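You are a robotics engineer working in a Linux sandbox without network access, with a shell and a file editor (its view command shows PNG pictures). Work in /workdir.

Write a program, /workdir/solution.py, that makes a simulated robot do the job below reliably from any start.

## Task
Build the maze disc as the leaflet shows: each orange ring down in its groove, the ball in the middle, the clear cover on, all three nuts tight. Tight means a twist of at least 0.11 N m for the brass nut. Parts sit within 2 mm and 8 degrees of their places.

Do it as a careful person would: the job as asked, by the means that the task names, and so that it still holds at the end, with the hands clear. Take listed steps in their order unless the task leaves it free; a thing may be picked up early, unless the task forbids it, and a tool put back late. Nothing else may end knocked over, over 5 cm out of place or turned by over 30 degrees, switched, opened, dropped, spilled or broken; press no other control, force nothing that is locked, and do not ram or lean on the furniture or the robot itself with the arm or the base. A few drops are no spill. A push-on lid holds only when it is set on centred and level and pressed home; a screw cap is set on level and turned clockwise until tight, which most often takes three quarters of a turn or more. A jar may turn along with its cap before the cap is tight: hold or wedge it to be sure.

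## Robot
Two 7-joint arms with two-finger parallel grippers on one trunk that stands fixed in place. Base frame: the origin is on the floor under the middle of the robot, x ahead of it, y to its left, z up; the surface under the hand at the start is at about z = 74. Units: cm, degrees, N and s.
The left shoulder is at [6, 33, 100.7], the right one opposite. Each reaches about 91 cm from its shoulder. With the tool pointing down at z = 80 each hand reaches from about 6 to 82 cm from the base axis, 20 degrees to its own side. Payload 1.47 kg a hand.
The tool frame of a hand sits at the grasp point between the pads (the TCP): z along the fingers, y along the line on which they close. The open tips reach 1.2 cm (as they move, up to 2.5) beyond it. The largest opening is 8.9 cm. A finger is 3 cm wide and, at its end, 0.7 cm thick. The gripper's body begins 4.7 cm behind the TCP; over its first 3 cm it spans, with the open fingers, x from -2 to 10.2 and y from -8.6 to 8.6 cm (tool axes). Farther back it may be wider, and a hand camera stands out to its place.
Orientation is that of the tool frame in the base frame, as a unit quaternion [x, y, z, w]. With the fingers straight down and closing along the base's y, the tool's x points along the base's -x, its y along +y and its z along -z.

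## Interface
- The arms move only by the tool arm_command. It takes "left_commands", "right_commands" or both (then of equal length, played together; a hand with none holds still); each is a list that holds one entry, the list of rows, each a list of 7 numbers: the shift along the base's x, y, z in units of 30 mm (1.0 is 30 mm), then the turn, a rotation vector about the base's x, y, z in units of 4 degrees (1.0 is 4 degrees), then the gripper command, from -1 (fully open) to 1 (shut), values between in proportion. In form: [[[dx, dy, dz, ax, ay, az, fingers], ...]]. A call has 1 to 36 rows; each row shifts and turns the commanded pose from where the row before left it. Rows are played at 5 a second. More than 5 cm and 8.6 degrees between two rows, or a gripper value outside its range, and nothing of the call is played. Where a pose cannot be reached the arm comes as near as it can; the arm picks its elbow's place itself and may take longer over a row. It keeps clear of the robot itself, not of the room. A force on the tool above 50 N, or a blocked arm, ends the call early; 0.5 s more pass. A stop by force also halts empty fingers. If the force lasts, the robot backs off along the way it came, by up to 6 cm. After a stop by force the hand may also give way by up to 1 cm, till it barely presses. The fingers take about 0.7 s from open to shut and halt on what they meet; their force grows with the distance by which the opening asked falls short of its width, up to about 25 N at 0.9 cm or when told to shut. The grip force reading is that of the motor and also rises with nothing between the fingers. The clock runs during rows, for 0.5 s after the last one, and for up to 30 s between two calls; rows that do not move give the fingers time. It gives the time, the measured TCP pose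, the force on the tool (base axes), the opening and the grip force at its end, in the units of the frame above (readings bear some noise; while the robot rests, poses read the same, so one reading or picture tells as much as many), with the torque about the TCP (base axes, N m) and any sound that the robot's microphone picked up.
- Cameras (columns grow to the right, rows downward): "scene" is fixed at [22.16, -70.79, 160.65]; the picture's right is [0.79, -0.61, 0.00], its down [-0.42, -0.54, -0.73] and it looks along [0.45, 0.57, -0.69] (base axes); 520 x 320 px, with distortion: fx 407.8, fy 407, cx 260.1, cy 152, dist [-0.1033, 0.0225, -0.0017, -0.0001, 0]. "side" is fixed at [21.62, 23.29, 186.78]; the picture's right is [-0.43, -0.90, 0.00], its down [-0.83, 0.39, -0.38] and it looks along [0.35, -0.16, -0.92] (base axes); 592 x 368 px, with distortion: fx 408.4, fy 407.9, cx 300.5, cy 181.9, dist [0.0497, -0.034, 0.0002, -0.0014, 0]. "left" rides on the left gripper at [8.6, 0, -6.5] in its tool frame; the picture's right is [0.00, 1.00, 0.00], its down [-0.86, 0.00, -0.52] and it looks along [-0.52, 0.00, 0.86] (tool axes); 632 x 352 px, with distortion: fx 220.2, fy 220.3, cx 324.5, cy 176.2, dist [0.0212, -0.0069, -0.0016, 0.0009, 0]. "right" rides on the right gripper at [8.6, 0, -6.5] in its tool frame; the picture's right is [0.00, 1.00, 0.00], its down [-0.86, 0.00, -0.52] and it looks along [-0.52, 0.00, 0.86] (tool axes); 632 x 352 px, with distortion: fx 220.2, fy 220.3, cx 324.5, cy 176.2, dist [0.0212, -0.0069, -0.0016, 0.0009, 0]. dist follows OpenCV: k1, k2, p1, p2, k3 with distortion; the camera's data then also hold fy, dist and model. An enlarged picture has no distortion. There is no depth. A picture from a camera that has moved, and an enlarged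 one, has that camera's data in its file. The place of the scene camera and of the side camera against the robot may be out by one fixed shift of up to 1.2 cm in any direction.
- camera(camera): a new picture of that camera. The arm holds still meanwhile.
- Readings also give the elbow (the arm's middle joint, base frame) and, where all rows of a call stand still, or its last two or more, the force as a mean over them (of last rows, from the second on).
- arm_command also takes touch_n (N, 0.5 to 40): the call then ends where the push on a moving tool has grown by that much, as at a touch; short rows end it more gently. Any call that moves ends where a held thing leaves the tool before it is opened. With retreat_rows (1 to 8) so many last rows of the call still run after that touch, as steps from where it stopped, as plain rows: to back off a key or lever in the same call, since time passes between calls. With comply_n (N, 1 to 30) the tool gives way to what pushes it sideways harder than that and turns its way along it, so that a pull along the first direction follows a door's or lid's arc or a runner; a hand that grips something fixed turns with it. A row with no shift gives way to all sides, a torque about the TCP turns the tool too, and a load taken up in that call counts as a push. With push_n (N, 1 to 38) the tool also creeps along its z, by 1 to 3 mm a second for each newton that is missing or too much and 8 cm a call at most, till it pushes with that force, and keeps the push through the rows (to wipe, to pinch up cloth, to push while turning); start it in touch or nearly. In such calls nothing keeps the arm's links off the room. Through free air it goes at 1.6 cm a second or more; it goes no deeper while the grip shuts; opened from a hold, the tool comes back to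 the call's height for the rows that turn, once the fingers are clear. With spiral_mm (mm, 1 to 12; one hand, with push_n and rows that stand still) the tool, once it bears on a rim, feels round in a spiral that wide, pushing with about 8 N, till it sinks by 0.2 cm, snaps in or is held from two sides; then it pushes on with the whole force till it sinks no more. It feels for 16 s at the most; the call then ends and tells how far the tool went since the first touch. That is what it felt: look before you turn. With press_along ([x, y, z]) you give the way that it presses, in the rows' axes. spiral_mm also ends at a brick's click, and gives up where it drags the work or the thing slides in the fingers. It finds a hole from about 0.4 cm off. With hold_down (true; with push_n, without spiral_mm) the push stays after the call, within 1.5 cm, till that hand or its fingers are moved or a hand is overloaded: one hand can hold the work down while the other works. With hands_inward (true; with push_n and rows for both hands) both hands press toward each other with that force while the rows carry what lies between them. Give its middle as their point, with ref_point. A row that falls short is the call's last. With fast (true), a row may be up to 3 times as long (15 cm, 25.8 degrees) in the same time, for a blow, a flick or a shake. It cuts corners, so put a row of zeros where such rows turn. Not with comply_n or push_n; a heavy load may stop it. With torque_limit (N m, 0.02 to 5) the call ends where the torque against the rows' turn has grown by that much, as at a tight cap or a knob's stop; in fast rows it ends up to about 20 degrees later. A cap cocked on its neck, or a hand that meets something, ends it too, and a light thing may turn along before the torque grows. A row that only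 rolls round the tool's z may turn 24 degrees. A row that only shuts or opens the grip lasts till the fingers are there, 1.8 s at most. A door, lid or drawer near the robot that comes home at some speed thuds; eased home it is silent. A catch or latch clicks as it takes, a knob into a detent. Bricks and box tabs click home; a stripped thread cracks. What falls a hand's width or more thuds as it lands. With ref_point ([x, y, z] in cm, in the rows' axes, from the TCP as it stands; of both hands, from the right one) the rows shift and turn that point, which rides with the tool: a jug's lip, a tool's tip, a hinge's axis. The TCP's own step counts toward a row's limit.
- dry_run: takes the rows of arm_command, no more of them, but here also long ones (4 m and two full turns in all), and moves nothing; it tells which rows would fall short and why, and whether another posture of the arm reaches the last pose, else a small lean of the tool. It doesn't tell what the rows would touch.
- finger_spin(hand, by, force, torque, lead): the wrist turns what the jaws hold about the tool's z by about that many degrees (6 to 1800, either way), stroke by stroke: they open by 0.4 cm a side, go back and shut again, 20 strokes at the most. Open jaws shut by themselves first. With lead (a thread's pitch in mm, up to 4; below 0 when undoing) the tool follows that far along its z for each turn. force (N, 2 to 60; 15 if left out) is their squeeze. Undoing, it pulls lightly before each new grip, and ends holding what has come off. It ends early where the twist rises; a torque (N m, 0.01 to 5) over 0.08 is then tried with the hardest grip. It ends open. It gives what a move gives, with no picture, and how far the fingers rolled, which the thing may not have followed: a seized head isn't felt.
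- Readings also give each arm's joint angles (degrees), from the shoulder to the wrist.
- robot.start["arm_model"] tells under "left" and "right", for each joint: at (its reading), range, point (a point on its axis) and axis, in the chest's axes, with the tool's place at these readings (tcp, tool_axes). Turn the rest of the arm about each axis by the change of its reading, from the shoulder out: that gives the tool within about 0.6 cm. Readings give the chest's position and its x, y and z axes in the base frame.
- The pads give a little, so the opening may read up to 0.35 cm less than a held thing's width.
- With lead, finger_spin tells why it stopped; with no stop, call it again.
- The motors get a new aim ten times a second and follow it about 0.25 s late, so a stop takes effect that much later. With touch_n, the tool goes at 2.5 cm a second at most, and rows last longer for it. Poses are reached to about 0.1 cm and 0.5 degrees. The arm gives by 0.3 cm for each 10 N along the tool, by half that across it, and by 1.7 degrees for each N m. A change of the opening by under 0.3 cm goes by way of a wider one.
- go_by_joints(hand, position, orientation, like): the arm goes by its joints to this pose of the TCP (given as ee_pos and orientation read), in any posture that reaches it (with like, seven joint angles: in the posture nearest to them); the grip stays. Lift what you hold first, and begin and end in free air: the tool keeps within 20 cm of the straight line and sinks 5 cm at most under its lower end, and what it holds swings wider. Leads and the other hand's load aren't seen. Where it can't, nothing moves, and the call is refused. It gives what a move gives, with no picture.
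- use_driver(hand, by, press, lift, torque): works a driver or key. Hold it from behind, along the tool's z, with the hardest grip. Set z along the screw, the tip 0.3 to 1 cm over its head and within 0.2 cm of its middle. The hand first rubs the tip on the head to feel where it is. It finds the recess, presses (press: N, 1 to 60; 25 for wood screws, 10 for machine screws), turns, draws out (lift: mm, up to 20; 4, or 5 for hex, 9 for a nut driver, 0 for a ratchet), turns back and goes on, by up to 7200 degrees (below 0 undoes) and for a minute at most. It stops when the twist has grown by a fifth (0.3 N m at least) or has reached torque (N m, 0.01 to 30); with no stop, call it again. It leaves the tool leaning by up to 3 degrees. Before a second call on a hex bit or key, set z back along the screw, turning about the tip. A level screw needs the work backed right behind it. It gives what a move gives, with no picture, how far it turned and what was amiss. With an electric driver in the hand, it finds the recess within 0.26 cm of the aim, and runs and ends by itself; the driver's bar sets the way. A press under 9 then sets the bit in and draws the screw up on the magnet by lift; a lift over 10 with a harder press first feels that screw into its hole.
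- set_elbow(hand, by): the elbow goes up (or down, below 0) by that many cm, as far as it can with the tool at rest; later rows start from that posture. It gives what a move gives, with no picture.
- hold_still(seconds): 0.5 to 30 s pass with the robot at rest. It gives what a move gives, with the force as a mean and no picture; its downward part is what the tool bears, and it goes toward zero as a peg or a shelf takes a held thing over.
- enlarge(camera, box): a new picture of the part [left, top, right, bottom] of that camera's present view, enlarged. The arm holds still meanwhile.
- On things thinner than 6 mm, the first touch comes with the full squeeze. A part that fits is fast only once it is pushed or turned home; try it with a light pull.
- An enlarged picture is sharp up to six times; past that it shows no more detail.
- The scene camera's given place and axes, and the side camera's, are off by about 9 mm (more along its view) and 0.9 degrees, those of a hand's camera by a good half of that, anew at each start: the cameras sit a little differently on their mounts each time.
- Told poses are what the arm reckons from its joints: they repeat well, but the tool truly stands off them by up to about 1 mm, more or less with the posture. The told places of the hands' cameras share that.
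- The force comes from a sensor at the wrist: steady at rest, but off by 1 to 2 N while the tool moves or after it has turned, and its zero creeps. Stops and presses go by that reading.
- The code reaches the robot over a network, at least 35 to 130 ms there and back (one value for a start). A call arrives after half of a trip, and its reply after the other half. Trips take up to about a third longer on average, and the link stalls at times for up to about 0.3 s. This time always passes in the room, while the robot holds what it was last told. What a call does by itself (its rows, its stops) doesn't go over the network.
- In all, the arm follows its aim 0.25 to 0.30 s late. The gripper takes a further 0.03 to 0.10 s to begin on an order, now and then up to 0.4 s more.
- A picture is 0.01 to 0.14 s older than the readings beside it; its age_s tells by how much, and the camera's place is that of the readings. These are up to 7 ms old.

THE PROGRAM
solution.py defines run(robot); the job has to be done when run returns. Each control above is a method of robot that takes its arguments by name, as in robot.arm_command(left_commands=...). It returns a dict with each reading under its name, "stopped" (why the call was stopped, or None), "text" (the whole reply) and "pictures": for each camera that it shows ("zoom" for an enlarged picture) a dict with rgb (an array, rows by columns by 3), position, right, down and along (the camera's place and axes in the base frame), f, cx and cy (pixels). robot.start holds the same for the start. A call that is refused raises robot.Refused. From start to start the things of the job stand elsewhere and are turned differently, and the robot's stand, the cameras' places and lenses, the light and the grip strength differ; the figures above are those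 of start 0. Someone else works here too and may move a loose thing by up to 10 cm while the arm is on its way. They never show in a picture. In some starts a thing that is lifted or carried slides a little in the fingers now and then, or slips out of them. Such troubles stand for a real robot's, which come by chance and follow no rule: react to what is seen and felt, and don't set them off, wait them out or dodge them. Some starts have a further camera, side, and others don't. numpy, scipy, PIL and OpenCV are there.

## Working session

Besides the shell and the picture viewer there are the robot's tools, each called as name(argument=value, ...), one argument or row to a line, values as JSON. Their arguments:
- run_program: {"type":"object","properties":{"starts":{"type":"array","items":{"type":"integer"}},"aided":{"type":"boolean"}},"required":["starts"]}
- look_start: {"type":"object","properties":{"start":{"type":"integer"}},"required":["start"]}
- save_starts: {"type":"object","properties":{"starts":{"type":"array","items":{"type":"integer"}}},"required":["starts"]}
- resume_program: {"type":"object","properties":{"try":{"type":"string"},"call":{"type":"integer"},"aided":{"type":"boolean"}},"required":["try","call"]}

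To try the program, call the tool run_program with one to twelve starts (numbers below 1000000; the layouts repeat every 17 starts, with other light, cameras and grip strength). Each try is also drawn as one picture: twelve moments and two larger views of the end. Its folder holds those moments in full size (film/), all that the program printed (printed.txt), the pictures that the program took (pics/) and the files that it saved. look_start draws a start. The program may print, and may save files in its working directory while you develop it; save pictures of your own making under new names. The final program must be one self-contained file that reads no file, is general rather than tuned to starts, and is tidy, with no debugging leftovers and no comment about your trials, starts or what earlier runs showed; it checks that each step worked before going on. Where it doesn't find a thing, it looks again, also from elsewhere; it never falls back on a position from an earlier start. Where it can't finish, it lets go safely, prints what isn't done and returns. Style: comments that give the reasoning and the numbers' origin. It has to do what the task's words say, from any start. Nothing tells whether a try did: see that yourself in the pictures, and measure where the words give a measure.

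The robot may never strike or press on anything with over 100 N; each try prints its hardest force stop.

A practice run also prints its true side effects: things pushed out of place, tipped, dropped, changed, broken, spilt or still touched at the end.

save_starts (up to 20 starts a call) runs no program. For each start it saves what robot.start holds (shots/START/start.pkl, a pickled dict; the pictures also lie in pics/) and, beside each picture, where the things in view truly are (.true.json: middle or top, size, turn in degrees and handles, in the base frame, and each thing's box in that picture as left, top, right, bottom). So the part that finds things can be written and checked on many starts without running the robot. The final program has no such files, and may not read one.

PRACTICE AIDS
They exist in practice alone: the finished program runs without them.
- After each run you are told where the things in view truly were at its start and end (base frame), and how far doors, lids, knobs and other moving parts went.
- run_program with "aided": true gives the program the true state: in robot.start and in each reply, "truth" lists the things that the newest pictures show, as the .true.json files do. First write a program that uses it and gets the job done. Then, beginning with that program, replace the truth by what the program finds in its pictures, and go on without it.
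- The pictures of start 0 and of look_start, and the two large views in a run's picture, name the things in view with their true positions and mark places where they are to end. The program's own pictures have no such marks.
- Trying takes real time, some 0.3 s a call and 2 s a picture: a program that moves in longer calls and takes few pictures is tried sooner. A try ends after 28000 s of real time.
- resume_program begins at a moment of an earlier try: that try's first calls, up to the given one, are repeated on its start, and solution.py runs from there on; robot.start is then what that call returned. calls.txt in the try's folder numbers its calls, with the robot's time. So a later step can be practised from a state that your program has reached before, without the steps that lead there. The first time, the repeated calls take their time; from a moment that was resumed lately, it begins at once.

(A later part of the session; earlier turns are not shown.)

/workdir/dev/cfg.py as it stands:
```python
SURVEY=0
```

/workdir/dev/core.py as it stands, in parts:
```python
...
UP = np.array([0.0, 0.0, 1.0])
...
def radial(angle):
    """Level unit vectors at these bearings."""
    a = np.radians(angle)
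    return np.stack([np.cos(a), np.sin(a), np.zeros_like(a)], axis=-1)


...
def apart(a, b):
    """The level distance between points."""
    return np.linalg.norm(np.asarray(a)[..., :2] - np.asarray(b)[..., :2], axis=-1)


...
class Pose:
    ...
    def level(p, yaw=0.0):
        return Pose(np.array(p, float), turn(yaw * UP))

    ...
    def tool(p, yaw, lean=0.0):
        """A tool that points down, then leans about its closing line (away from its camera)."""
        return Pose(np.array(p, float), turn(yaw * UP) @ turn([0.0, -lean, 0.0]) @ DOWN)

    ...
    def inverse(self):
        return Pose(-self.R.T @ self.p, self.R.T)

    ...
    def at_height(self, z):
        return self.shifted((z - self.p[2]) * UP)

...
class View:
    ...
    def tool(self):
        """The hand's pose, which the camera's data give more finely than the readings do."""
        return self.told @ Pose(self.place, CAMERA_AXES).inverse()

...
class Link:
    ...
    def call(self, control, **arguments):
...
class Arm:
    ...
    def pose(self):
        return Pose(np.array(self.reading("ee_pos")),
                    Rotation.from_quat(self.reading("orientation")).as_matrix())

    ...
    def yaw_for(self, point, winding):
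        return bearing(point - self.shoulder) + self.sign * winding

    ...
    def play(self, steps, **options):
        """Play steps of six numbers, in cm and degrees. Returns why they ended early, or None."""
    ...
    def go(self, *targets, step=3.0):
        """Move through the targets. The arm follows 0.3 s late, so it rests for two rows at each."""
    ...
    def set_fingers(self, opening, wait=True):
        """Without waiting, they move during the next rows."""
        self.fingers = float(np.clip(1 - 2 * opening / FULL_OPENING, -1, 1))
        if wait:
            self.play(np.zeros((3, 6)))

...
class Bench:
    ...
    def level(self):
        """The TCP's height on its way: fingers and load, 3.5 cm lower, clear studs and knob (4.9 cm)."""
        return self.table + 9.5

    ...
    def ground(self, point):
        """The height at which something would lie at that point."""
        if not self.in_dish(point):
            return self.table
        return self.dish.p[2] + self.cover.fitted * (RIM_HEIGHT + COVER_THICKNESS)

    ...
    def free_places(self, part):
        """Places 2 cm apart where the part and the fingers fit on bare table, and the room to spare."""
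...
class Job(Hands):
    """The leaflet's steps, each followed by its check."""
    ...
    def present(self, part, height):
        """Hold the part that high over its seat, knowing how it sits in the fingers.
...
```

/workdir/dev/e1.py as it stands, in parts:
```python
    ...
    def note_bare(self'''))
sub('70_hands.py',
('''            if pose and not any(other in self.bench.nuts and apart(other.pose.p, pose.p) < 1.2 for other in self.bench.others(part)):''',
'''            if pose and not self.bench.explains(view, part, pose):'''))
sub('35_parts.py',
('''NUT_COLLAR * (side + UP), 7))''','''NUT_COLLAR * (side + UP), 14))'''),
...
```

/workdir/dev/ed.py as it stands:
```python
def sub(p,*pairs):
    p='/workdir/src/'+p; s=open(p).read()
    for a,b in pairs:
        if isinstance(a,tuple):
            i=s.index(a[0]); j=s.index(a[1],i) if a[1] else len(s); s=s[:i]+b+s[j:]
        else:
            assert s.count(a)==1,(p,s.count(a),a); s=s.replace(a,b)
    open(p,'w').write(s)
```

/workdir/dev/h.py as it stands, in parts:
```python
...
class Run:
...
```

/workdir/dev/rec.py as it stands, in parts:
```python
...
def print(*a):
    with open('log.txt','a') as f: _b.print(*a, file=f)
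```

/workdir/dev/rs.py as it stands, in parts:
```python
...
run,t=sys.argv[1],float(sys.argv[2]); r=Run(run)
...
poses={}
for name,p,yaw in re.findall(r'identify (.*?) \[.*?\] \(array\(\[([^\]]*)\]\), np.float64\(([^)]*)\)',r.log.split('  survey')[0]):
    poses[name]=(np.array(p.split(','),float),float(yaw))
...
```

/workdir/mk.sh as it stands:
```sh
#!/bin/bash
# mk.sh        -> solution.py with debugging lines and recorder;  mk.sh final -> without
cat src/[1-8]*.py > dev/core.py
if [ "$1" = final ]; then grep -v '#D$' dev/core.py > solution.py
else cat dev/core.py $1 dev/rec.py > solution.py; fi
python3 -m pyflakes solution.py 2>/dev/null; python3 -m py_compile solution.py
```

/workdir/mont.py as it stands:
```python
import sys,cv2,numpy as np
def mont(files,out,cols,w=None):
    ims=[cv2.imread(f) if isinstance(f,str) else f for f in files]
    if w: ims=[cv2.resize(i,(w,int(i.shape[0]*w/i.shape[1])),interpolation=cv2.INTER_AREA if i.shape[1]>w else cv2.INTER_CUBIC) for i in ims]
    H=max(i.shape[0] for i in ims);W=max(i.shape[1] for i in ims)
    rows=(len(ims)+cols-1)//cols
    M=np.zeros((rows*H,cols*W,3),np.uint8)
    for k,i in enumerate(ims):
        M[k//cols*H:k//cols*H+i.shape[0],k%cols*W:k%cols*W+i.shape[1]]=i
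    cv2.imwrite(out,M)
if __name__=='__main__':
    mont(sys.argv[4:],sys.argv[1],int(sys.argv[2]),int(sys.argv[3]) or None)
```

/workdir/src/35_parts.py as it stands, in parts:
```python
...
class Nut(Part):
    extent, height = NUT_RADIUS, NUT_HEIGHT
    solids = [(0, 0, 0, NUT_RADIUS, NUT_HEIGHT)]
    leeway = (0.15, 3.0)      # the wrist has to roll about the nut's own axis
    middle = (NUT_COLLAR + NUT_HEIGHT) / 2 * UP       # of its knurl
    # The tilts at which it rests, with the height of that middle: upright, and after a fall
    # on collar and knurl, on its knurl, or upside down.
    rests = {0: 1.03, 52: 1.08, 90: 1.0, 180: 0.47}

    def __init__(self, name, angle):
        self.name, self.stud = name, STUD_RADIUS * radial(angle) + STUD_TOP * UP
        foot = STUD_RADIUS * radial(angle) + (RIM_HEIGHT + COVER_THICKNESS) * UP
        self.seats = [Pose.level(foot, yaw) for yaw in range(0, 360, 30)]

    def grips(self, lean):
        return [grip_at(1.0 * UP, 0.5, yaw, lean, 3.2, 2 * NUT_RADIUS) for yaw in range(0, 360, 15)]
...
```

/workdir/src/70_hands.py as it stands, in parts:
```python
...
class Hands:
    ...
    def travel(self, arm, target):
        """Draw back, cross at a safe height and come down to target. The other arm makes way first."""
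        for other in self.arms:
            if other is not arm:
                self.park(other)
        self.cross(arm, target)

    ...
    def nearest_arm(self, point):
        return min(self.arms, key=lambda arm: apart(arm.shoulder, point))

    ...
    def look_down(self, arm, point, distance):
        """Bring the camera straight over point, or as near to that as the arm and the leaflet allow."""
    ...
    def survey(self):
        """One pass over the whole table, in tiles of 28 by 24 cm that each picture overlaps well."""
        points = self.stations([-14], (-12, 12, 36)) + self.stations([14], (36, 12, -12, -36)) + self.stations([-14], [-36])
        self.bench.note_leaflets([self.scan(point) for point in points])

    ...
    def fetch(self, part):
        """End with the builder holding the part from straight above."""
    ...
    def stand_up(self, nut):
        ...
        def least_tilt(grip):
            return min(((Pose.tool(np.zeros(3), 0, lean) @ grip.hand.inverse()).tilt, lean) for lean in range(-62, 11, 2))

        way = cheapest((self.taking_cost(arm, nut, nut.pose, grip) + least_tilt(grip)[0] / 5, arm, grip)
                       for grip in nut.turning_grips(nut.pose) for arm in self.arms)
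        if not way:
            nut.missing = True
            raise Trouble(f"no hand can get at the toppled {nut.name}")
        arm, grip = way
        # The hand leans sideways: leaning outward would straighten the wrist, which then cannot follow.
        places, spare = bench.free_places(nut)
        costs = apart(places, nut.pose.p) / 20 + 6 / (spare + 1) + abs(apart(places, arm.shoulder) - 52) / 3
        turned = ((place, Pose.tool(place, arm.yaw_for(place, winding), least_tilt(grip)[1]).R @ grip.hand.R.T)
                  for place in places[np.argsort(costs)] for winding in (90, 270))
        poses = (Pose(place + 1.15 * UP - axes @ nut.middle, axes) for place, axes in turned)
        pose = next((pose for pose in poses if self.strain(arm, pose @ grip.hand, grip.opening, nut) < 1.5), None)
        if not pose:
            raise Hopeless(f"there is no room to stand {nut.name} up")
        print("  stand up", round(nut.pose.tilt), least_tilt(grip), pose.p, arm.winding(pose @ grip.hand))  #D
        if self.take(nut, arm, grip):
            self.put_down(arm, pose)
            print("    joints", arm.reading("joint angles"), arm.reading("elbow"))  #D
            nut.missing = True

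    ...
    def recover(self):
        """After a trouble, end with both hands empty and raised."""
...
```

```bash
cd /workdir/dev && python3 - <<'E'
from ed import sub
sub('70_hands.py',
('''        # The hand leans sideways: leaning outward would straighten the wrist, which then cannot follow.
''','''        # Near the dish all things are known that the leaning hand might meet. It leans sideways,
        # since leaning outward would straighten the wrist, which then cannot follow.
'''),
('costs = apart(places, nut.pose.p) / 20 + 6 /','costs = apart(places, bench.dish.p) / 6 + 6 /'),
('grip.opening, nut) < 1.5)','grip.opening, nut) < 1)'))
E
cat > x_tumble.py <<'E'
def _truth(self,p):
    arm=self.nearest_arm(p); self.look_down(arm,np.r_[p[:2],self.bench.table],30)
    T=self.link.call('camera',camera=arm.side).get('truth') or []; T=T['things'] if isinstance(T,dict) else T
    return [(t['centre'],t.get('tilt')) for t in T if 'nut' in t['name'] and apart(t['centre'],p)<25]
def _build(self):
    b,arm=self.bench,self.builder; rng=np.random.default_rng(SEED); self.survey()
    nut=b.nuts[0]
    for k,where in enumerate(WHERE+[None]):
        t0=self.link.readings['clock']
        for a in range(5):
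            try:
                self.recover(); self.fetch(nut)
                if self.present(nut,3.0): break
            except Trouble as t: print('TROUBLE',t)
            except Hopeless as t:
                print('HOPELESS',t); nut=b.nuts[b.nuts.index(nut)+1]
        print('GOT',k,'after',round(self.link.readings['clock']-t0),'s, attempts',a+1)
        if where is None: break
        if where=='cover': p=b.dish.p+rng.uniform(4,6)*radial(rng.uniform(0,360)); z=3.3+4.0
        else:
            P,S=b.free_places(nut); P=P[(S>3)&(abs(apart(P,arm.shoulder)-58)<14)&(abs(P[:,1]-b.dish.p[1])<40)&(P[:,0]>44)]
            p=P[rng.integers(len(P))].copy(); z=rng.uniform(4,8)
        p[2]=b.table+z; lean=-rng.uniform(35,60)
        hand=Pose.tool(p,arm.yaw_for(p,rng.choice([80,280])),lean)
        try:
            self.travel(arm,hand.at_height(b.level+2)); arm.go(hand,step=1.5)
            arm.set_fingers(4); arm.load=None; arm.play(np.zeros((6,6))); arm.go(arm.pose.at_height(b.level+3))
        except Trouble as t: print('in dropping',t); arm.set_fingers(4); arm.load=None
        nut.pose,nut.missing=Pose.level([*p[:2],b.ground(p)]),True
        print('DROP',k,where,p,_truth(self,p))
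Job.build=_build
E
cd .. && ./mk.sh && echo "SEED=1; WHERE=['table']*4+['cover']*3+['table']*2" > dev/cfg.py && cd dev && python3 rs.py 025_start91 536.4 dev/cfg.py dev/x_tumble.py
```

```text
resume 025_start91 call 288 fitted ['largest ring', 'large ring', 'small ring', 'smallest ring', 'ball', 'cover']
```

resume_program(
  try="025_start91",
  call=288,
  aided=true,
)

```text
start 91: the program crashed; ended at 2119 s after 938 calls; force stops 0; side effects: none; picture: runs/032_start91/film.png
truly, at the start (base frame, cm): smallest maze ring middle [55.4, -28.6, 74.9], turned 71.0 degrees; small maze ring middle [85.8, 57.8, 74.9], turned -109.0 degrees; large maze ring middle [73.5, -18.6, 74.9], turned -1.0 degrees; largest maze ring middle [43.7, -9.1, 74.9], turned 168.0 degrees; steel ball middle [55.5, -1.0, 74.6], turned 166.0 degrees; clear cover middle [50.5, 36.6, 75.8], turned -92.0 degrees; brass nut middle [75.5, 30.8, 74.7], turned -119.0 degrees; brass nut middle [70.5, 40.6, 74.7], turned 5.0 degrees; brass nut middle [80.6, 35.7, 74.7], turned -62.0 degrees; lamp module middle [56.0, 70.0, 76.1], turned -90.0 degrees; tower pole middle [55.0, 80.0, 76.9], turned -90.0 degrees; maze dish middle [60.5, 12.0, 76.4], turned -90.0 degrees; ball holder middle [73.5, -4.0, 74.6], turned -90.0 degrees; lamp module middle [67.0, 69.0, 76.1], turned -90.0 degrees
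truly, at the end (base frame, cm): smallest maze ring middle [60.0, 11.9, 76.0], turned -91.0 degrees; small maze ring middle [60.5, 11.9, 76.0], turned -90.0 degrees; large maze ring middle [60.5, 12.3, 76.0], turned -90.0 degrees; largest maze ring middle [60.6, 12.0, 76.0], turned -90.0 degrees; clear cover middle [60.5, 12.1, 77.9], turned -90.0 degrees; brass nut middle [40.5, -65.1, 74.7], turned 178.0 degrees; brass nut middle [44.2, -2.1, 74.7], turned 33.0 degrees; brass nut middle [42.3, -11.5, 74.7], turned 179.0 degrees; maze dish middle [60.5, 12.0, 76.4], turned -90.0 degrees; cover rest middle [60.0, 33.9, 74.6], turned -106.0 degrees; ball holder middle [73.5, -4.0, 74.6], turned -90.0 degrees; leaflet middle [89.6, 10.5, 87.3], turned -91.0 degrees
Traceback (most recent call last):
  File "solution.py", line 2095, in _build
    self.recover(); self.fetch(nut)
                    ~~~~~~~~~~^^^^^
  File "solution.py", line 1594, in fetch
    self.search(part)
    ~~~~~~~~~~~^^^^^^
  File "solution.py", line 1549, in search
    raise Hopeless(f"the {part.name} is nowhere to be seen")
<run_path>.Hopeless: the nut 3 is nowhere to be seen

During handling of the above exception, another exception occurred:

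Traceback (most recent call last):
  File "solution.py", line 2136, in run
    _run(_Rec(robot))
    ~~~~^^^^^^^^^^^^^
  File "solution.py", line 2060, in run
    job.build()
    ~~~~~~~~~^^
  File "solution.py", line 2099, in _build
    print('HOPELESS',t); nut=b.nuts[b.nuts.index(nut)+1]
                             ~~~~~~^^^^^^^^^^^^^^^^^^^^^
IndexError: list index out of range
```

```bash
cd /workdir && grep -E "DROP|GOT|TROUBLE|HOPELESS|stand up|in dropping|joints|Stopped" runs/032_start91/log.txt | sed 's/np.float64//g' | cut -c1-200
```

```text
GOT 0 after 32 s, attempts 1
DROP 0 table [ 50.44 -12.05  81.76] []
  stand up 52 ((1.2235298108171726e-14), -52) [44.44 -2.05 74.08] 88.56977847485298
  stand up 90 ((18.0), -62) [50.61 -6.32 74.13] 88.17139748033608
    joints [-14.8, 52.5, 15.2, 76.9, 36.7, 92.0, -135.2] [31.81, -38.4, 114.51]
GOT 1 after 98 s, attempts 1
in dropping the left hand did not get to its aim (left hand out of reach, approached as far as the arm can: row 23 (row 23: the arm is stretched; short by 0.4 cm and 1.0 degrees))
DROP 1 table [ 60.44 -10.05  79.21] [([58.1, -9.6, 74.7], 180)]
  stand up 180 ((108.0), -62) [39.71  6.6  75.43] 272.3064675657158
TROUBLE the right hand did not get to its aim (right hand out of reach, approached as far as the arm can: row 20 (row 20: the arm would meet the other arm; short by 1.8 cm and 3.0 degrees))
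  stand up 180 ((108.00000000000001), -62) [39.71  6.6  75.43] 272.3064675657158
TROUBLE the right hand did not get to its aim (right hand out of reach, approached as far as the arm can: row 17 (row 17: the arm would meet the other arm; short by 0.5 cm and 1.0 degrees))
  stand up 180 ((108.0), -62) [39.71  6.6  75.43] 272.3064675657158
TROUBLE the right hand did not get to its aim (right hand out of reach, approached as far as the arm can: row 23 (row 23: the arm would meet the other arm; short by 1.3 cm and 3.0 degrees))
  stand up 180 ((108.00000000000001), -62) [39.71  6.6  75.43] 272.3064675657158
TROUBLE the right hand did not get to its aim (right hand out of reach, approached as far as the arm can: row 25 (row 25: the arm would meet the other arm; short by 0.5 cm and 1.0 degrees))
  stand up 180 ((108.00000000000001), -62) [39.71  6.6  75.43] 272.3064675657158
TROUBLE the right hand did not get to its aim (right hand out of reach, approached as far as the arm can: row 29 (row 29: the arm would meet the other arm; short by 1.1 cm and 4.0 degrees))
GOT 2 after 180 s, attempts 5
DROP 2 table [ 46.44 -18.05  79.6 ] []
HOPELESS the nut 1 is nowhere to be seen
GOT 3 after 337 s, attempts 2
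DROP 3 table [ 44.44 -10.05  80.97] [([42.3, -11.5, 74.7], 0)]
HOPELESS the nut 2 is nowhere to be seen
GOT 4 after 320 s, attempts 2
DROP 4 cover [61.55  7.43 81.26] [([60.8, 6.3, 78.2], 48)]
  stand up 52 ((6.5025788074195084e-15), -52) [44.44 -2.05 74.08] 88.569778474853
  stand up 52 ((1.187062218287544e-14), -52) [44.44 -2.05 74.08] 88.569778474853
    joints [-34.7, 67.0, 68.0, 95.0, -11.5, 69.7, -102.9] [31.59, 44.8, 110.3]
HOPELESS the nut 3 is nowhere to be seen
```

```bash
cd /workdir/dev && python3 - <<'E'
from h import *
r=Run('032_start91')
n=0
for i,(nm,k,x) in enumerate(r.R):
    if any('out of reach' in kk for kk in x) and n<4:
        n+=1; print(i,x['clock'],[ (kk,x[kk]) for kk in x if 'out of reach' in kk][0][1][:70]); 
        for s in ('left','right'): print('   ',s,x[s+'_ee_pos'],x[s+'_elbow'],x[s+'_joint angles'])
E
grep -l dry_run ../runs/*/calls.txt | head -3
```

```text
92 776.5 row 23 (row 23: the arm is stretched; short by 0.4 cm and 1.0 degrees)
    left [60.63, -8.67, 85.35] [23.62, 9.4, 104.9] [57.6, 72.7, -25.4, 31.5, -16.6, 89.3, 106.5]
    right [39.99, -64.91, 100.54] [9.1, -35.99, 130.2] [-35.6, -1.9, -7.4, 112.6, -0.6, 69.3, -149.4]
119 853.8 row 20 (row 20: the arm would meet the other arm; short by 1.8 cm and 
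    left [39.98, 65.08, 100.59] [9.11, 36.09, 130.11] [-33.8, -1.8, -9.6, 112.5, 0.2, 69.2, -150.2]
    right [34.6, 11.05, 83.41] [13.7, -13.09, 121.41] [66.3, 35.9, 10.2, 97.3, -49.7, 80.5, 139.4]
133 883.4 row 17 (row 17: the arm would meet the other arm; short by 0.5 cm and 
    left [39.97, 65.09, 100.59] [9.0, 36.11, 130.11] [-33.8, -1.8, -9.6, 112.5, 0.2, 69.2, -150.2]
    right [34.0, 11.57, 83.48] [12.87, -11.5, 120.11] [70.8, 39.2, 5.9, 91.5, -45.1, 84.5, 140.2]
147 914.5 row 23 (row 23: the arm would meet the other arm; short by 1.3 cm and 
    left [39.97, 65.08, 100.59] [9.01, 36.08, 130.1] [-33.8, -1.8, -9.7, 112.5, 0.2, 69.2, -150.2]
    right [34.65, 11.14, 83.52] [13.42, -14.11, 122.41] [66.0, 33.1, 10.4, 102.0, -52.9, 76.2, 137.6]
../runs/003_start0/calls.txt
```

```bash
cd /workdir/dev && python3 - <<'E'
from ed import sub
sub('70_hands.py',
('''It leans sideways,
        # since leaning outward would straighten the wrist, which then cannot follow.
''','''It leans to its own side:
        # toward the shoulder the wrist would be straight and could not follow, and on the other side is the other arm.
'''),
('''        turned = ((place, Pose.tool(place, arm.yaw_for(place, winding), least_tilt(grip)[1]).R @ grip.hand.R.T)
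                  for place in places[np.argsort(costs)] for winding in (90, 270))
        poses = (Pose(place + 1.15 * UP - axes @ nut.middle, axes) for place, axes in turned)
''','''        # The nut's middle ends 1.15 cm up, give or take what the touch allows for.
        in_hand, lean = grip.hand.inverse(), least_tilt(grip)[1]
        held = Pose(in_hand.p - in_hand(nut.middle), in_hand.R)
        poses = (Pose.tool(place + 1.15 * UP, arm.yaw_for(place, 90), lean) @ held for place in places[np.argsort(costs)])
'''))
s=open('x_tumble.py').read()
s=s.replace("print('HOPELESS',t); nut=b.nuts[b.nuts.index(nut)+1]","print('HOPELESS',t); nut.missing=False; nut.pose=Pose.level((0,0,0)); nut=b.nuts[(b.nuts.index(nut)+1)%3]")
s=s.replace("(abs(apart(P,arm.shoulder)-58)<14)","(abs(apart(P,arm.shoulder)-54)<10)").replace("rng.choice([80,280])","rng.uniform(50,110)")
open('x_tumble.py','w').write(s)
E
cd .. && ./mk.sh && echo "SEED=2; WHERE=['table']*3+['cover']*3+['table']*2" > dev/cfg.py && cd dev && python3 rs.py 025_start87 532.2 dev/cfg.py dev/x_tumble.py
```

```text
resume 025_start87 call 282 fitted ['largest ring', 'large ring', 'small ring', 'smallest ring', 'ball', 'cover']
```

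resume_program(
  try="025_start87",
  call=282,
  aided=true,
)

```text
start 87: the program ran to its end; ended at 1335 s after 413 calls; force stops 0; side effects: none; picture: runs/033_start87/film.png
truly, at the start (base frame, cm): smallest maze ring middle [72.4, -11.7, 74.9], turned 87.0 degrees; small maze ring middle [84.2, 63.3, 74.9], turned -116.0 degrees; large maze ring middle [76.2, -23.7, 74.9], turned -75.0 degrees; largest maze ring middle [46.5, -6.6, 74.9], turned 129.0 degrees; steel ball middle [45.5, 13.0, 74.6], turned 35.0 degrees; clear cover middle [54.3, 44.3, 76.1], turned 161.0 degrees; brass nut middle [71.9, 48.4, 74.7], turned -61.0 degrees; brass nut middle [72.8, 62.1, 74.7], turned 83.0 degrees; brass nut middle [70.9, 37.8, 74.7], turned -164.0 degrees; maze dish middle [60.5, 17.0, 76.4], turned -90.0 degrees; ball holder middle [73.5, 1.0, 74.6], turned -90.0 degrees; cover rest middle [55.8, 45.8, 74.6], turned -99.0 degrees
truly, at the end (base frame, cm): smallest maze ring middle [60.1, 16.9, 76.0], turned -90.0 degrees; small maze ring middle [60.6, 16.9, 76.0], turned -91.0 degrees; large maze ring middle [60.6, 17.4, 76.0], turned -90.0 degrees; largest maze ring middle [60.7, 17.0, 76.0], turned -90.0 degrees; clear cover middle [60.4, 16.9, 77.9], turned 150.0 degrees; brass nut middle [71.9, 48.4, 74.7], turned -61.0 degrees; brass nut middle [55.5, -11.5, 75.0], turned 94.0 degrees; brass nut middle [70.9, 37.8, 74.7], turned -164.0 degrees; ball holder middle [73.5, 1.0, 74.6], turned -90.0 degrees; maze dish middle [60.5, 17.0, 76.4], turned -90.0 degrees; peg carrier middle [40.5, -100.0, 78.5], turned -90.0 degrees
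```

```bash
cd /workdir && grep -E "DROP|GOT|TROUBLE|HOPELESS|stand up|in dropping|joints|Stopped" runs/033_start87/log.txt | sed 's/np.float64//g' | cut -c1-200
```

```text
GOT 0 after 53 s, attempts 1
DROP 0 table [46.53  3.06 79.17] [([42.6, 3.0, 74.9], 48)]
  stand up 52 ((6.824327971961504e-15), -52) [50.53 -4.94 74.1 ] 88.58608382539303
    joints [-29.2, 49.7, 43.7, 92.5, 15.9, 71.5, -121.4] [29.4, -41.9, 116.81]
GOT 1 after 81 s, attempts 1
DROP 1 table [ 44.53 -10.94  80.38] [([37.9, -12.8, 74.7], 180)]
  stand up 180 ((108.0), -62) [49.1  -3.74 75.45] 87.69689017066861
    joints [-27.3, 59.0, 41.0, 79.2, 18.1, 84.6, -124.1] [31.69, -42.39, 112.42]
  stand up 90 ((18.0), -62) [40.77  6.85 74.15] 88.20244704535477
    joints [-20.5, 70.6, 58.0, 75.2, 1.4, 84.7, -113.2] [34.29, -38.8, 107.79]
GOT 2 after 148 s, attempts 1
DROP 2 table [52.53 -2.94 79.08] [([50.4, -4.7, 74.7], 0)]
GOT 3 after 34 s, attempts 1
DROP 3 cover [56.61 18.83 81.28] [([55.7, 17.2, 78.2], 48), ([70.9, 37.8, 74.7], 0)]
  stand up 52 ((6.492114262709346e-15), -52) [46.53  1.06 74.1 ] 88.55817235066263
    joints [-44.3, 83.6, 81.4, 94.3, -31.1, 75.5, -90.7] [30.49, 49.7, 103.2]
GOT 4 after 71 s, attempts 1
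DROP 4 cover [65.69 15.99 81.28] [([64.8, 14.3, 78.2], 48), ([70.9, 37.8, 74.7], 0)]
  stand up 52 ((6.5025788074195084e-15), -52) [38.53 -6.94 74.1 ] 88.55565505532178
  stand up 52 ((1.187062218287544e-14), -52) [38.53 -6.94 74.1 ] 88.55565505532181
    joints [-29.6, 76.5, 75.8, 94.2, -23.0, 72.9, -95.7] [33.59, 42.79, 106.31]
GOT 5 after 92 s, attempts 1
DROP 5 cover [58.05 20.66 81.28] [([57.9, 18.1, 78.0], 0), ([70.9, 37.8, 74.7], 0)]
GOT 6 after 28 s, attempts 1
DROP 6 table [44.53 -0.94 81.08] [([42.2, -3.0, 74.9], 48)]
  stand up 52 ((6.824327971961504e-15), -52) [40.53  7.06 74.1 ] 88.59282210988408
    joints [-0.8, 44.5, 28.6, 91.0, 27.1, 75.1, -127.9] [29.81, -30.8, 118.39]
GOT 7 after 61 s, attempts 1
in dropping the left hand did not get to its aim (left hand out of reach, approached as far as the arm can: row 33 (row 33: the arm is stretched; short by 0.5 cm and 2.0 degrees))
Stopped: the left hand did not get to its aim (left hand out of reach, approached as far as the arm can: row 1 (row 1: the arm is stretched; short by 0.9 cm and 0.0 degrees)).
```

```bash
cd /workdir/dev && python3 - <<'E'
from ed import sub
sub('35_parts.py',('rests = {0: 1.03, 52: 1.08,','rests = {0: 1.03, 50: 1.08,'))
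E
cd .. && ./mk.sh && grep -c "_S\b" solution.py; sed -n '/def stand_up/,/def take/p' src/70_hands.py; cat dev/sum.sh; ls runs | tail -3
```

```text
0
    def stand_up(self, nut):
        """Turn a toppled nut toward upright, by taking it with the hand at one lean and setting it down at another.

        Beyond a lean of 10 degrees the pads' corners leave no hold, and beyond -62 the wrist nears the table.
        That is enough, since the nut drops upright from a tilt of 30, and onto its side from 120.
        """
        bench = self.bench

        def least_tilt(grip):
            return min(((Pose.tool(np.zeros(3), 0, lean) @ grip.hand.inverse()).tilt, lean) for lean in range(-62, 11, 2))

        way = cheapest((self.taking_cost(arm, nut, nut.pose, grip) + least_tilt(grip)[0] / 5, arm, grip)
                       for grip in nut.turning_grips(nut.pose) for arm in self.arms)
        if not way:
            nut.missing = True
            raise Trouble(f"no hand can get at the toppled {nut.name}")
        arm, grip = way
        # Near the dish all things are known that the leaning hand might meet. It leans to its own side:
        # toward the shoulder the wrist would be straight and could not follow, and on the other side is the other arm.
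        places, spare = bench.free_places(nut)
        costs = apart(places, bench.dish.p) / 6 + 6 / (spare + 1) + abs(apart(places, arm.shoulder) - 52) / 3
        # The nut's middle ends 1.15 cm up, give or take what the touch allows for.
        in_hand, lean = grip.hand.inverse(), least_tilt(grip)[1]
        held = Pose(in_hand.p - in_hand(nut.middle), in_hand.R)
        poses = (Pose.tool(place + 1.15 * UP, arm.yaw_for(place, 90), lean) @ held for place in places[np.argsort(costs)])
        pose = next((pose for pose in poses if self.strain(arm, pose @ grip.hand, grip.opening, nut) < 1), None)
        if not pose:
            raise Hopeless(f"there is no room to stand {nut.name} up")
        print("  stand up", round(nut.pose.tilt), least_tilt(grip), pose.p, arm.winding(pose @ grip.hand))  #D
        if self.take(nut, arm, grip):
            self.put_down(arm, pose)
            print("    joints", arm.reading("joint angles"), arm.reading("elbow"))  #D
            nut.missing = True

    def take(self, part, arm, grip):
for d in /workdir/runs/$1_start*; do echo "== ${d##*/}"; grep "Trying\|Stopped\|not down\|Not fitted\|is built\|Traceback" $d/log.txt | sed 's/; the commanded.*//' | cut -c1-150 | uniq -c; done
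031_start93
032_start91
033_start87
```

run_program(
  starts=[96,97,98,99,100,101,102,103,104,105],
)

```text
start 96: the program ran to its end; ended at 1232 s after 419 calls; force stops 0; side effects: none; picture: runs/034_start96/film.png
truly, at the start (base frame, cm): smallest maze ring middle [52.6, -41.7, 74.9], turned -169.0 degrees; small maze ring middle [72.8, 36.6, 74.9], turned 8.0 degrees; large maze ring middle [73.5, -40.2, 74.9], turned -66.0 degrees; largest maze ring middle [54.0, -21.5, 74.9], turned -158.0 degrees; steel ball middle [49.3, -35.3, 74.6], turned 41.0 degrees; clear cover middle [51.0, 32.3, 75.9], turned -16.0 degrees; brass nut middle [74.2, 12.1, 74.7], turned 137.0 degrees; brass nut middle [72.3, 18.4, 74.7], turned -124.0 degrees; brass nut middle [84.2, 32.1, 74.7], turned -164.0 degrees; maze dish middle [60.5, 2.0, 76.4], turned -90.0 degrees; cover rest middle [58.3, 26.5, 74.6], turned -115.0 degrees
truly, at the end (base frame, cm): smallest maze ring middle [60.0, 1.9, 76.0], turned -88.0 degrees; small maze ring middle [60.5, 1.9, 76.0], turned -90.0 degrees; large maze ring middle [60.4, 2.4, 76.0], turned -89.0 degrees; largest maze ring middle [60.6, 2.0, 76.0], turned -89.0 degrees; steel ball middle [60.5, 2.2, 75.9], turned 72.0 degrees; clear cover middle [60.6, 2.0, 77.9], turned -90.0 degrees; brass nut middle [55.8, -6.2, 78.0], turned 64.0 degrees; brass nut middle [55.7, 10.2, 78.0], turned -128.0 degrees; brass nut middle [69.9, 2.1, 78.0], turned 92.0 degrees; tower pole middle [55.0, 70.0, 76.9], turned -90.0 degrees; lamp module middle [56.0, 60.0, 76.1], turned -90.0 degrees; lamp module middle [67.0, 59.0, 76.1], turned -90.0 degrees; tower lid middle [67.0, 69.5, 74.8], turned -90.0 degrees

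start 97: the program ran to its end; ended at 1135 s after 359 calls; force stops 0; side effects: none; picture: runs/034_start97/film.png
truly, at the start (base frame, cm): smallest maze ring middle [52.3, -31.2, 74.9], turned -123.0 degrees; small maze ring middle [88.1, 51.4, 74.9], turned 107.0 degrees; large maze ring middle [68.2, -33.6, 74.9], turned -111.0 degrees; largest maze ring middle [50.8, -11.9, 74.9], turned -44.0 degrees; steel ball middle [74.3, 16.4, 74.6], turned -57.0 degrees; clear cover middle [52.7, 49.0, 75.8], turned 97.0 degrees; brass nut middle [75.8, 26.3, 74.7], turned 28.0 degrees; brass nut middle [75.1, 37.6, 74.7], turned 138.0 degrees; brass nut middle [67.1, 27.4, 74.7], turned -121.0 degrees; lamp module middle [56.0, 70.0, 76.1], turned -90.0 degrees; tower pole middle [55.0, 80.0, 76.9], turned -90.0 degrees; cover rest middle [54.7, 38.8, 74.6], turned -84.0 degrees; lamp module middle [67.0, 69.0, 76.1], turned -90.0 degrees; ball holder middle [73.5, -4.0, 74.6], turned -90.0 degrees; maze dish middle [60.5, 12.0, 76.4], turned -90.0 degrees
truly, at the end (base frame, cm): smallest maze ring middle [60.0, 11.9, 76.0], turned -90.0 degrees; small maze ring middle [60.5, 11.9, 76.0], turned -88.0 degrees; large maze ring middle [60.5, 12.4, 76.0], turned -89.0 degrees; largest maze ring middle [60.6, 12.0, 76.0], turned -90.0 degrees; steel ball middle [60.4, 12.0, 75.9], turned -115.0 degrees; clear cover middle [60.4, 12.2, 77.9], turned 31.0 degrees; brass nut middle [55.9, 3.8, 78.0], turned 54.0 degrees; brass nut middle [69.9, 12.2, 78.0], turned 39.0 degrees; brass nut middle [55.6, 20.1, 78.0], turned 149.0 degrees; lamp module middle [56.0, 70.0, 76.1], turned -90.0 degrees; tower pole middle [55.0, 80.0, 76.9],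 turned -90.0 degrees; lamp module middle [67.0, 69.0, 76.1], turned -90.0 degrees; cover rest middle [54.7, 38.8, 74.6], turned -84.0 degrees; tower lid middle [67.0, 79.5, 74.8], turned -90.0 degrees

start 98: the program ran to its end; ended at 1089 s after 363 calls; force stops 0; side effects: none; picture: runs/034_start98/film.png
truly, at the start (base frame, cm): smallest maze ring middle [56.5, -24.8, 74.9], turned -141.0 degrees; small maze ring middle [73.6, 61.4, 74.9], turned -100.0 degrees; large maze ring middle [74.5, -21.5, 74.9], turned 127.0 degrees; largest maze ring middle [48.0, -4.3, 74.9], turned -66.0 degrees; steel ball middle [62.7, -3.8, 74.6], turned 163.0 degrees; clear cover middle [55.0, 48.9, 76.1], turned 17.0 degrees; brass nut middle [66.1, 7.0, 74.7], turned 86.0 degrees; brass nut middle [74.7, 16.7, 74.7], turned 123.0 degrees; brass nut middle [76.0, 34.6, 74.7], turned -78.0 degrees; maze dish middle [60.5, 22.0, 76.4], turned -90.0 degrees; cover rest middle [58.3, 42.4, 74.6], turned -106.0 degrees
truly, at the end (base frame, cm): smallest maze ring middle [60.0, 21.9, 76.0], turned -90.0 degrees; small maze ring middle [60.4, 21.9, 76.0], turned -90.0 degrees; large maze ring middle [60.4, 22.4, 76.0], turned -90.0 degrees; largest maze ring middle [60.6, 22.0, 76.0], turned -90.0 degrees; steel ball middle [60.4, 22.1, 75.9], turned -137.0 degrees; clear cover middle [60.3, 22.1, 77.9], turned 30.0 degrees; brass nut middle [69.9, 22.0, 78.0], turned 77.0 degrees; brass nut middle [55.7, 13.8, 78.0], turned 113.0 degrees; brass nut middle [55.7, 30.2, 78.0], turned -177.0 degrees; lamp module middle [56.0, 80.0, 76.1], turned -90.0 degrees; tower pole middle [55.0, 90.0, 76.9], turned -90.0 degrees; peg carrier middle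 [40.5, -95.0, 78.5], turned -90.0 degrees; lamp module middle [67.0, 79.0, 76.1], turned -90.0 degrees; cover rest middle [58.3, 42.4, 74.6], turned -106.0 degrees; pallet plate middle [55.5, -95.0, 76.7], turned -90.0 degrees; tower lid middle [67.0, 89.5, 74.8], turned -90.0 degrees

start 99: the program ran to its end; ended at 1195 s after 399 calls; force stops 0; side effects: none; picture: runs/034_start99/film.png
truly, at the start (base frame, cm): smallest maze ring middle [46.4, -18.0, 74.9], turned -30.0 degrees; small maze ring middle [78.1, 60.8, 74.9], turned 103.0 degrees; large maze ring middle [81.3, -21.1, 74.9], turned 73.0 degrees; largest maze ring middle [59.0, -0.9, 74.9], turned 89.0 degrees; steel ball middle [68.4, -23.6, 74.6], turned 9.0 degrees; clear cover middle [55.4, 54.8, 75.6], turned -110.0 degrees; brass nut middle [75.2, 35.0, 74.7], turned 32.0 degrees; brass nut middle [66.5, 38.0, 74.7], turned 137.0 degrees; brass nut middle [72.3, 40.5, 74.7], turned 146.0 degrees; lamp module middle [56.0, 80.0, 76.1], turned -90.0 degrees
truly, at the end (base frame, cm): smallest maze ring middle [60.0, 21.9, 76.0], turned -88.0 degrees; small maze ring middle [60.5, 21.9, 76.0], turned -88.0 degrees; large maze ring middle [60.5, 22.4, 76.0], turned -89.0 degrees; largest maze ring middle [60.6, 22.1, 76.0], turned -89.0 degrees; steel ball middle [60.3, 21.9, 75.9], turned 129.0 degrees; clear cover middle [60.4, 22.1, 77.9], turned -89.0 degrees; brass nut middle [55.5, 30.1, 78.0], turned -67.0 degrees; brass nut middle [69.9, 22.3, 78.0], turned 37.0 degrees; brass nut middle [55.9, 13.7, 78.0], turned 49.0 degrees; lamp module middle [56.0, 80.0, 76.1], turned -90.0 degrees; tower pole middle [55.0, 90.0, 76.9], turned -90.0 degrees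; cover rest middle [55.4, 40.7, 74.6], turned -77.0 degrees; peg carrier middle [40.5, -95.0, 78.5], turned -90.0 degrees; lamp module middle [67.0, 79.0, 76.1], turned -90.0 degrees; carrier rest middle [40.5, -95.0, 74.6], turned -90.0 degrees; pallet plate middle [55.5, -95.0, 76.7], turned -90.0 degrees

start 100: the program ran to its end; ended at 1210 s after 422 calls; force stops 0; side effects: none; picture: runs/034_start100/film.png
truly, at the start (base frame, cm): smallest maze ring middle [46.4, -34.5, 74.9], turned 141.0 degrees; small maze ring middle [85.5, 38.1, 74.9], turned -20.0 degrees; large maze ring middle [73.0, -31.1, 74.9], turned 0.0 degrees; largest maze ring middle [54.4, -11.5, 74.9], turned -129.0 degrees; steel ball middle [73.8, -11.6, 74.6], turned -123.0 degrees; clear cover middle [51.3, 39.7, 76.1], turned -28.0 degrees; brass nut middle [44.1, 14.4, 74.7], turned 172.0 degrees; brass nut middle [71.0, 24.3, 74.7], turned -1.0 degrees; brass nut middle [75.4, 27.4, 74.7], turned -72.0 degrees; ball holder middle [73.5, -4.0, 74.6], turned -90.0 degrees; maze dish middle [60.5, 12.0, 76.4], turned -90.0 degrees
truly, at the end (base frame, cm): smallest maze ring middle [60.0, 11.9, 76.0], turned -89.0 degrees; small maze ring middle [60.5, 12.0, 76.0], turned -88.0 degrees; large maze ring middle [60.5, 12.5, 76.0], turned -89.0 degrees; largest maze ring middle [60.6, 12.1, 76.0], turned -89.0 degrees; steel ball middle [60.5, 12.1, 75.9], turned -92.0 degrees; clear cover middle [60.5, 12.2, 77.9], turned -89.0 degrees; brass nut middle [69.9, 12.2, 78.0], turned 177.0 degrees; brass nut middle [55.9, 3.8, 78.0], turned -125.0 degrees; brass nut middle [55.7, 20.2, 78.0], turned -132.0 degrees; lamp module middle [56.0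, 70.0, 76.1], turned -90.0 degrees; lamp module middle [67.0, 69.0, 76.1], turned -90.0 degrees; tower lid middle [67.0, 79.5, 74.8], turned -90.0 degrees; cover rest middle [57.6, 39.1, 74.6], turned -114.0 degrees

start 101: the program ran to its end; ended at 1072 s after 363 calls; force stops 0; side effects: none; picture: runs/034_start101/film.png
truly, at the start (base frame, cm): smallest maze ring middle [59.2, -32.7, 74.9], turned -58.0 degrees; small maze ring middle [84.4, 44.9, 74.9], turned 95.0 degrees; large maze ring middle [59.2, -16.1, 74.9], turned -55.0 degrees; largest maze ring middle [38.1, -5.1, 74.9], turned 33.0 degrees; steel ball middle [67.4, -2.3, 74.6], turned -68.0 degrees; clear cover middle [52.6, 42.0, 76.1], turned 85.0 degrees; brass nut middle [76.4, 3.8, 74.7], turned 32.0 degrees; brass nut middle [67.3, 42.5, 74.7], turned 169.0 degrees; brass nut middle [73.1, 29.8, 74.7], turned -156.0 degrees; lamp module middle [56.0, 70.0, 76.1], turned -90.0 degrees; tower pole middle [55.0, 80.0, 76.9], turned -90.0 degrees; cover rest middle [56.1, 41.1, 74.6], turned -81.0 degrees; lamp module middle [67.0, 69.0, 76.1], turned -90.0 degrees
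truly, at the end (base frame, cm): smallest maze ring middle [60.0, 11.9, 76.0], turned -90.0 degrees; small maze ring middle [60.4, 11.9, 76.0], turned -90.0 degrees; large maze ring middle [60.4, 12.4, 76.0], turned -89.0 degrees; largest maze ring middle [60.6, 12.0, 76.0], turned -89.0 degrees; steel ball middle [60.4, 12.1, 75.9], turned -8.0 degrees; clear cover middle [60.3, 12.1, 77.9], turned 31.0 degrees; brass nut middle [55.8, 3.8, 78.0], turned 28.0 degrees; brass nut middle [69.9, 12.1, 78.0], turned 161.0 degrees; brass nut middle [55.7, 20.2, 78.0], turned 168.0 degrees; lamp module middle [56.0, 70.0, 76.1], turned -90.0 degrees; lamp module middle [67.0, 69.0, 76.1], turned -90.0 degrees; cover rest middle [56.1, 41.1, 74.6], turned -81.0 degrees

start 102: the program ran to its end; ended at 1308 s after 493 calls; force stops 0; side effects: none; picture: runs/034_start102/film.png
truly, at the start (base frame, cm): smallest maze ring middle [38.8, -2.4, 74.9], turned 154.0 degrees; small maze ring middle [73.7, 38.8, 74.9], turned -110.0 degrees; large maze ring middle [72.8, -37.9, 74.9], turned -28.0 degrees; largest maze ring middle [52.2, -23.5, 74.9], turned -21.0 degrees; steel ball middle [76.3, -21.2, 74.6], turned 94.0 degrees; clear cover middle [50.4, 28.2, 76.1], turned -4.0 degrees; brass nut middle [76.6, 27.7, 74.7], turned 146.0 degrees; brass nut middle [66.0, 14.9, 74.7], turned 161.0 degrees; brass nut middle [73.5, 9.0, 74.7], turned 151.0 degrees; maze dish middle [60.5, 2.0, 76.4], turned -90.0 degrees; cover rest middle [55.0, 27.0, 74.6], turned -91.0 degrees
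truly, at the end (base frame, cm): smallest maze ring middle [60.0, 1.9, 76.0], turned -89.0 degrees; small maze ring middle [60.5, 2.0, 76.0], turned -89.0 degrees; large maze ring middle [60.5, 2.5, 76.0], turned -90.0 degrees; largest maze ring middle [60.6, 2.1, 76.0], turned -90.0 degrees; clear cover middle [60.4, 2.0, 77.9], turned 30.0 degrees; brass nut middle [55.8, 10.3, 78.0], turned -114.0 degrees; brass nut middle [69.9, 2.1, 78.0], turned 92.0 degrees; brass nut middle [55.8, -6.1, 78.0], turned 55.0 degrees; lamp module middle [56.0, 60.0, 76.1], turned -90.0 degrees; lamp module middle [67.0, 59.0, 76.1], turned -90.0 degrees; tower lid middle [67.0, 69.5, 74.8], turned -90.0 degrees

start 103: the program ran to its end; ended at 1616 s after 436 calls; force stops 0; side effects: none; picture: runs/034_start103/film.png
truly, at the start (base frame, cm): smallest maze ring middle [55.3, -42.2, 74.9], turned -139.0 degrees; small maze ring middle [72.0, 31.0, 74.9], turned -57.0 degrees; large maze ring middle [83.4, -28.1, 74.9], turned 177.0 degrees; largest maze ring middle [51.5, -19.7, 74.9], turned 89.0 degrees; steel ball middle [69.3, -18.2, 74.6], turned -160.0 degrees; clear cover middle [52.0, 28.1, 76.1], turned 100.0 degrees; brass nut middle [47.2, -2.1, 74.7], turned -66.0 degrees; brass nut middle [85.7, 31.7, 74.7], turned -101.0 degrees; brass nut middle [73.1, 45.7, 74.7], turned 92.0 degrees; cover rest middle [56.4, 26.4, 74.6], turned -101.0 degrees; maze dish middle [60.5, 2.0, 76.4], turned -90.0 degrees
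truly, at the end (base frame, cm): smallest maze ring middle [60.0, 1.9, 76.0], turned -89.0 degrees; small maze ring middle [60.5, 1.9, 76.0], turned -91.0 degrees; large maze ring middle [60.4, 2.4, 76.0], turned -91.0 degrees; largest maze ring middle [60.6, 2.1, 76.0], turned -90.0 degrees; steel ball middle [60.5, 2.7, 75.9], turned 171.0 degrees; clear cover middle [60.5, 2.2, 77.9], turned 29.0 degrees; brass nut middle [69.9, 1.9, 78.0], turned -73.0 degrees; brass nut middle [55.8, 10.3, 78.0], turned 164.0 degrees; brass nut middle [55.6, -6.1, 78.0], turned 24.0 degrees; tower pole middle [55.0, 70.0, 76.9], turned -90.0 degrees; lamp module middle [56.0, 60.0, 76.1], turned -90.0 degrees; lamp module middle [67.0, 59.0, 76.1], turned -90.0 degrees; tower lid middle [67.0, 69.5, 74.8], turned -90.0 degrees

start 104: the program ran to its end; ended at 1296 s after 483 calls; force stops 0; side effects: none; picture: runs/034_start104/film.png
truly, at the start (base frame, cm): smallest maze ring middle [72.4, -11.7, 74.9], turned 87.0 degrees; small maze ring middle [84.2, 63.3, 74.9], turned -116.0 degrees; large maze ring middle [76.2, -23.7, 74.9], turned -75.0 degrees; largest maze ring middle [46.5, -6.6, 74.9], turned 129.0 degrees; steel ball middle [45.5, 12.9, 74.6], turned 35.0 degrees; clear cover middle [54.3, 44.2, 76.1], turned 161.0 degrees; brass nut middle [71.9, 48.4, 74.7], turned -61.0 degrees; brass nut middle [72.8, 62.0, 74.7], turned 83.0 degrees; brass nut middle [70.9, 37.7, 74.7], turned -164.0 degrees; ball holder middle [73.5, 1.0, 74.6], turned -90.0 degrees; maze dish middle [60.5, 17.0, 76.4], turned -90.0 degrees; lamp module middle [56.0, 75.0, 76.1], turned -90.0 degrees; tower pole middle [55.0, 85.0, 76.9], turned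 -90.0 degrees
truly, at the end (base frame, cm): smallest maze ring middle [60.0, 16.9, 76.0], turned -91.0 degrees; small maze ring middle [60.5, 16.9, 76.0], turned -90.0 degrees; large maze ring middle [60.5, 17.4, 76.0], turned -90.0 degrees; largest maze ring middle [60.6, 17.1, 76.0], turned -91.0 degrees; steel ball middle [60.4, 17.0, 75.9], turned -26.0 degrees; clear cover middle [60.4, 16.9, 77.9], turned 150.0 degrees; brass nut middle [55.8, 25.2, 78.0], turned -154.0 degrees; brass nut middle [69.9, 17.0, 78.0], turned -16.0 degrees; brass nut middle [55.7, 8.9, 78.0], turned 100.0 degrees; lamp module middle [56.0, 75.0, 76.1], turned -90.0 degrees; tower pole middle [55.0, 85.0, 76.9], turned -90.0 degrees; cover rest middle [55.9, 45.8, 74.6], turned -99.0 degrees; lamp module middle [67.0, 74.0, 76.1], turned -90.0 degrees; tower lid middle [67.0, 84.5, 74.8], turned -90.0 degrees; peg carrier middle [40.5, -100.0, 78.5], turned -90.0 degrees; pallet plate middle [55.5, -100.0, 76.7], turned -90.0 degrees

start 105: the program ran to its end; ended at 1196 s after 410 calls; force stops 0; side effects: none; picture: runs/034_start105/film.png
truly, at the start (base frame, cm): smallest maze ring middle [42.7, -33.7, 74.9], turned 126.0 degrees; small maze ring middle [71.7, 29.0, 74.9], turned -77.0 degrees; large maze ring middle [68.0, -39.3, 74.9], turned 98.0 degrees; largest maze ring middle [43.9, -19.2, 74.9], turned -78.0 degrees; steel ball middle [74.3, -4.5, 74.6], turned -175.0 degrees; clear cover middle [45.9, 31.3, 75.9], turned -68.0 degrees; brass nut middle [74.7, 41.4, 74.7], turned -150.0 degrees; brass nut middle [86.5, 30.3, 74.7], turned 128.0 degrees; brass nut middle [66.5, 17.5, 74.7], turned 125.0 degrees; tower pole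 middle [55.0, 70.0, 76.9], turned -90.0 degrees; lamp module middle [56.0, 60.0, 76.1], turned -90.0 degrees; lamp module middle [67.0, 59.0, 76.1], turned -90.0 degrees; tower lid middle [67.0, 69.5, 74.8], turned -90.0 degrees
truly, at the end (base frame, cm): smallest maze ring middle [60.0, 1.9, 76.0], turned -90.0 degrees; small maze ring middle [60.4, 1.9, 76.0], turned -92.0 degrees; large maze ring middle [60.5, 2.4, 76.0], turned -91.0 degrees; largest maze ring middle [60.6, 2.0, 76.0], turned -91.0 degrees; steel ball middle [60.3, 2.0, 75.9], turned -175.0 degrees; clear cover middle [60.5, 2.1, 77.9], turned -91.0 degrees; brass nut middle [55.9, 10.3, 78.0], turned 146.0 degrees; brass nut middle [69.9, 1.8, 78.0], turned -34.0 degrees; brass nut middle [55.6, -6.1, 78.0], turned -3.0 degrees; tower pole middle [55.0, 70.0, 76.9], turned -90.0 degrees; lamp module middle [56.0, 60.0, 76.1], turned -90.0 degrees; lamp module middle [67.0, 59.0, 76.1], turned -90.0 degrees; tower lid middle [67.0, 69.5, 74.8], turned -90.0 degrees
```

```bash
cd /workdir && bash dev/sum.sh 034
```

```text
== 034_start100
      1 Trying again: the small ring does not drop into its groove.
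      1 The maze disc is built and its nuts are tight.
== 034_start101
      1 The maze disc is built and its nuts are tight.
== 034_start102
      1 Trying again: the small ring has slid in the fingers.
      1 Trying again: the left hand did not get to its aim (stopped in row 11 (left hand): the held thing left the tool
      7 Trying again: the fingers met something on their way to the nut 2.
      1 The maze disc is built and its nuts are tight.
== 034_start103
      1 Trying again: nut 3 did not come tight on the cover.
      1 The maze disc is built and its nuts are tight.
== 034_start104
      1 Trying again: the fingers did not close on the largest ring.
      1 Trying again: the right hand did not get to its aim (stopped in row 5 (right hand): the held thing left the tool
      1 Trying again: the ball is not in the middle.
      1 The maze disc is built and its nuts are tight.
== 034_start105
      1 Trying again: the fingers did not close on the large ring.
      1 The maze disc is built and its nuts are tight.
== 034_start96
      1 The maze disc is built and its nuts are tight.
== 034_start97
      1 The maze disc is built and its nuts are tight.
== 034_start98
      1 The maze disc is built and its nuts are tight.
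== 034_start99
      1 Trying again: the right hand did not get to its aim (stopped in row 13 (right hand): the held thing left the tool
      1 Trying again: the left hand did not get to its aim (stopped in row 5 (left hand): the held thing left the tool
      1 The maze disc is built and its nuts are tight.
```

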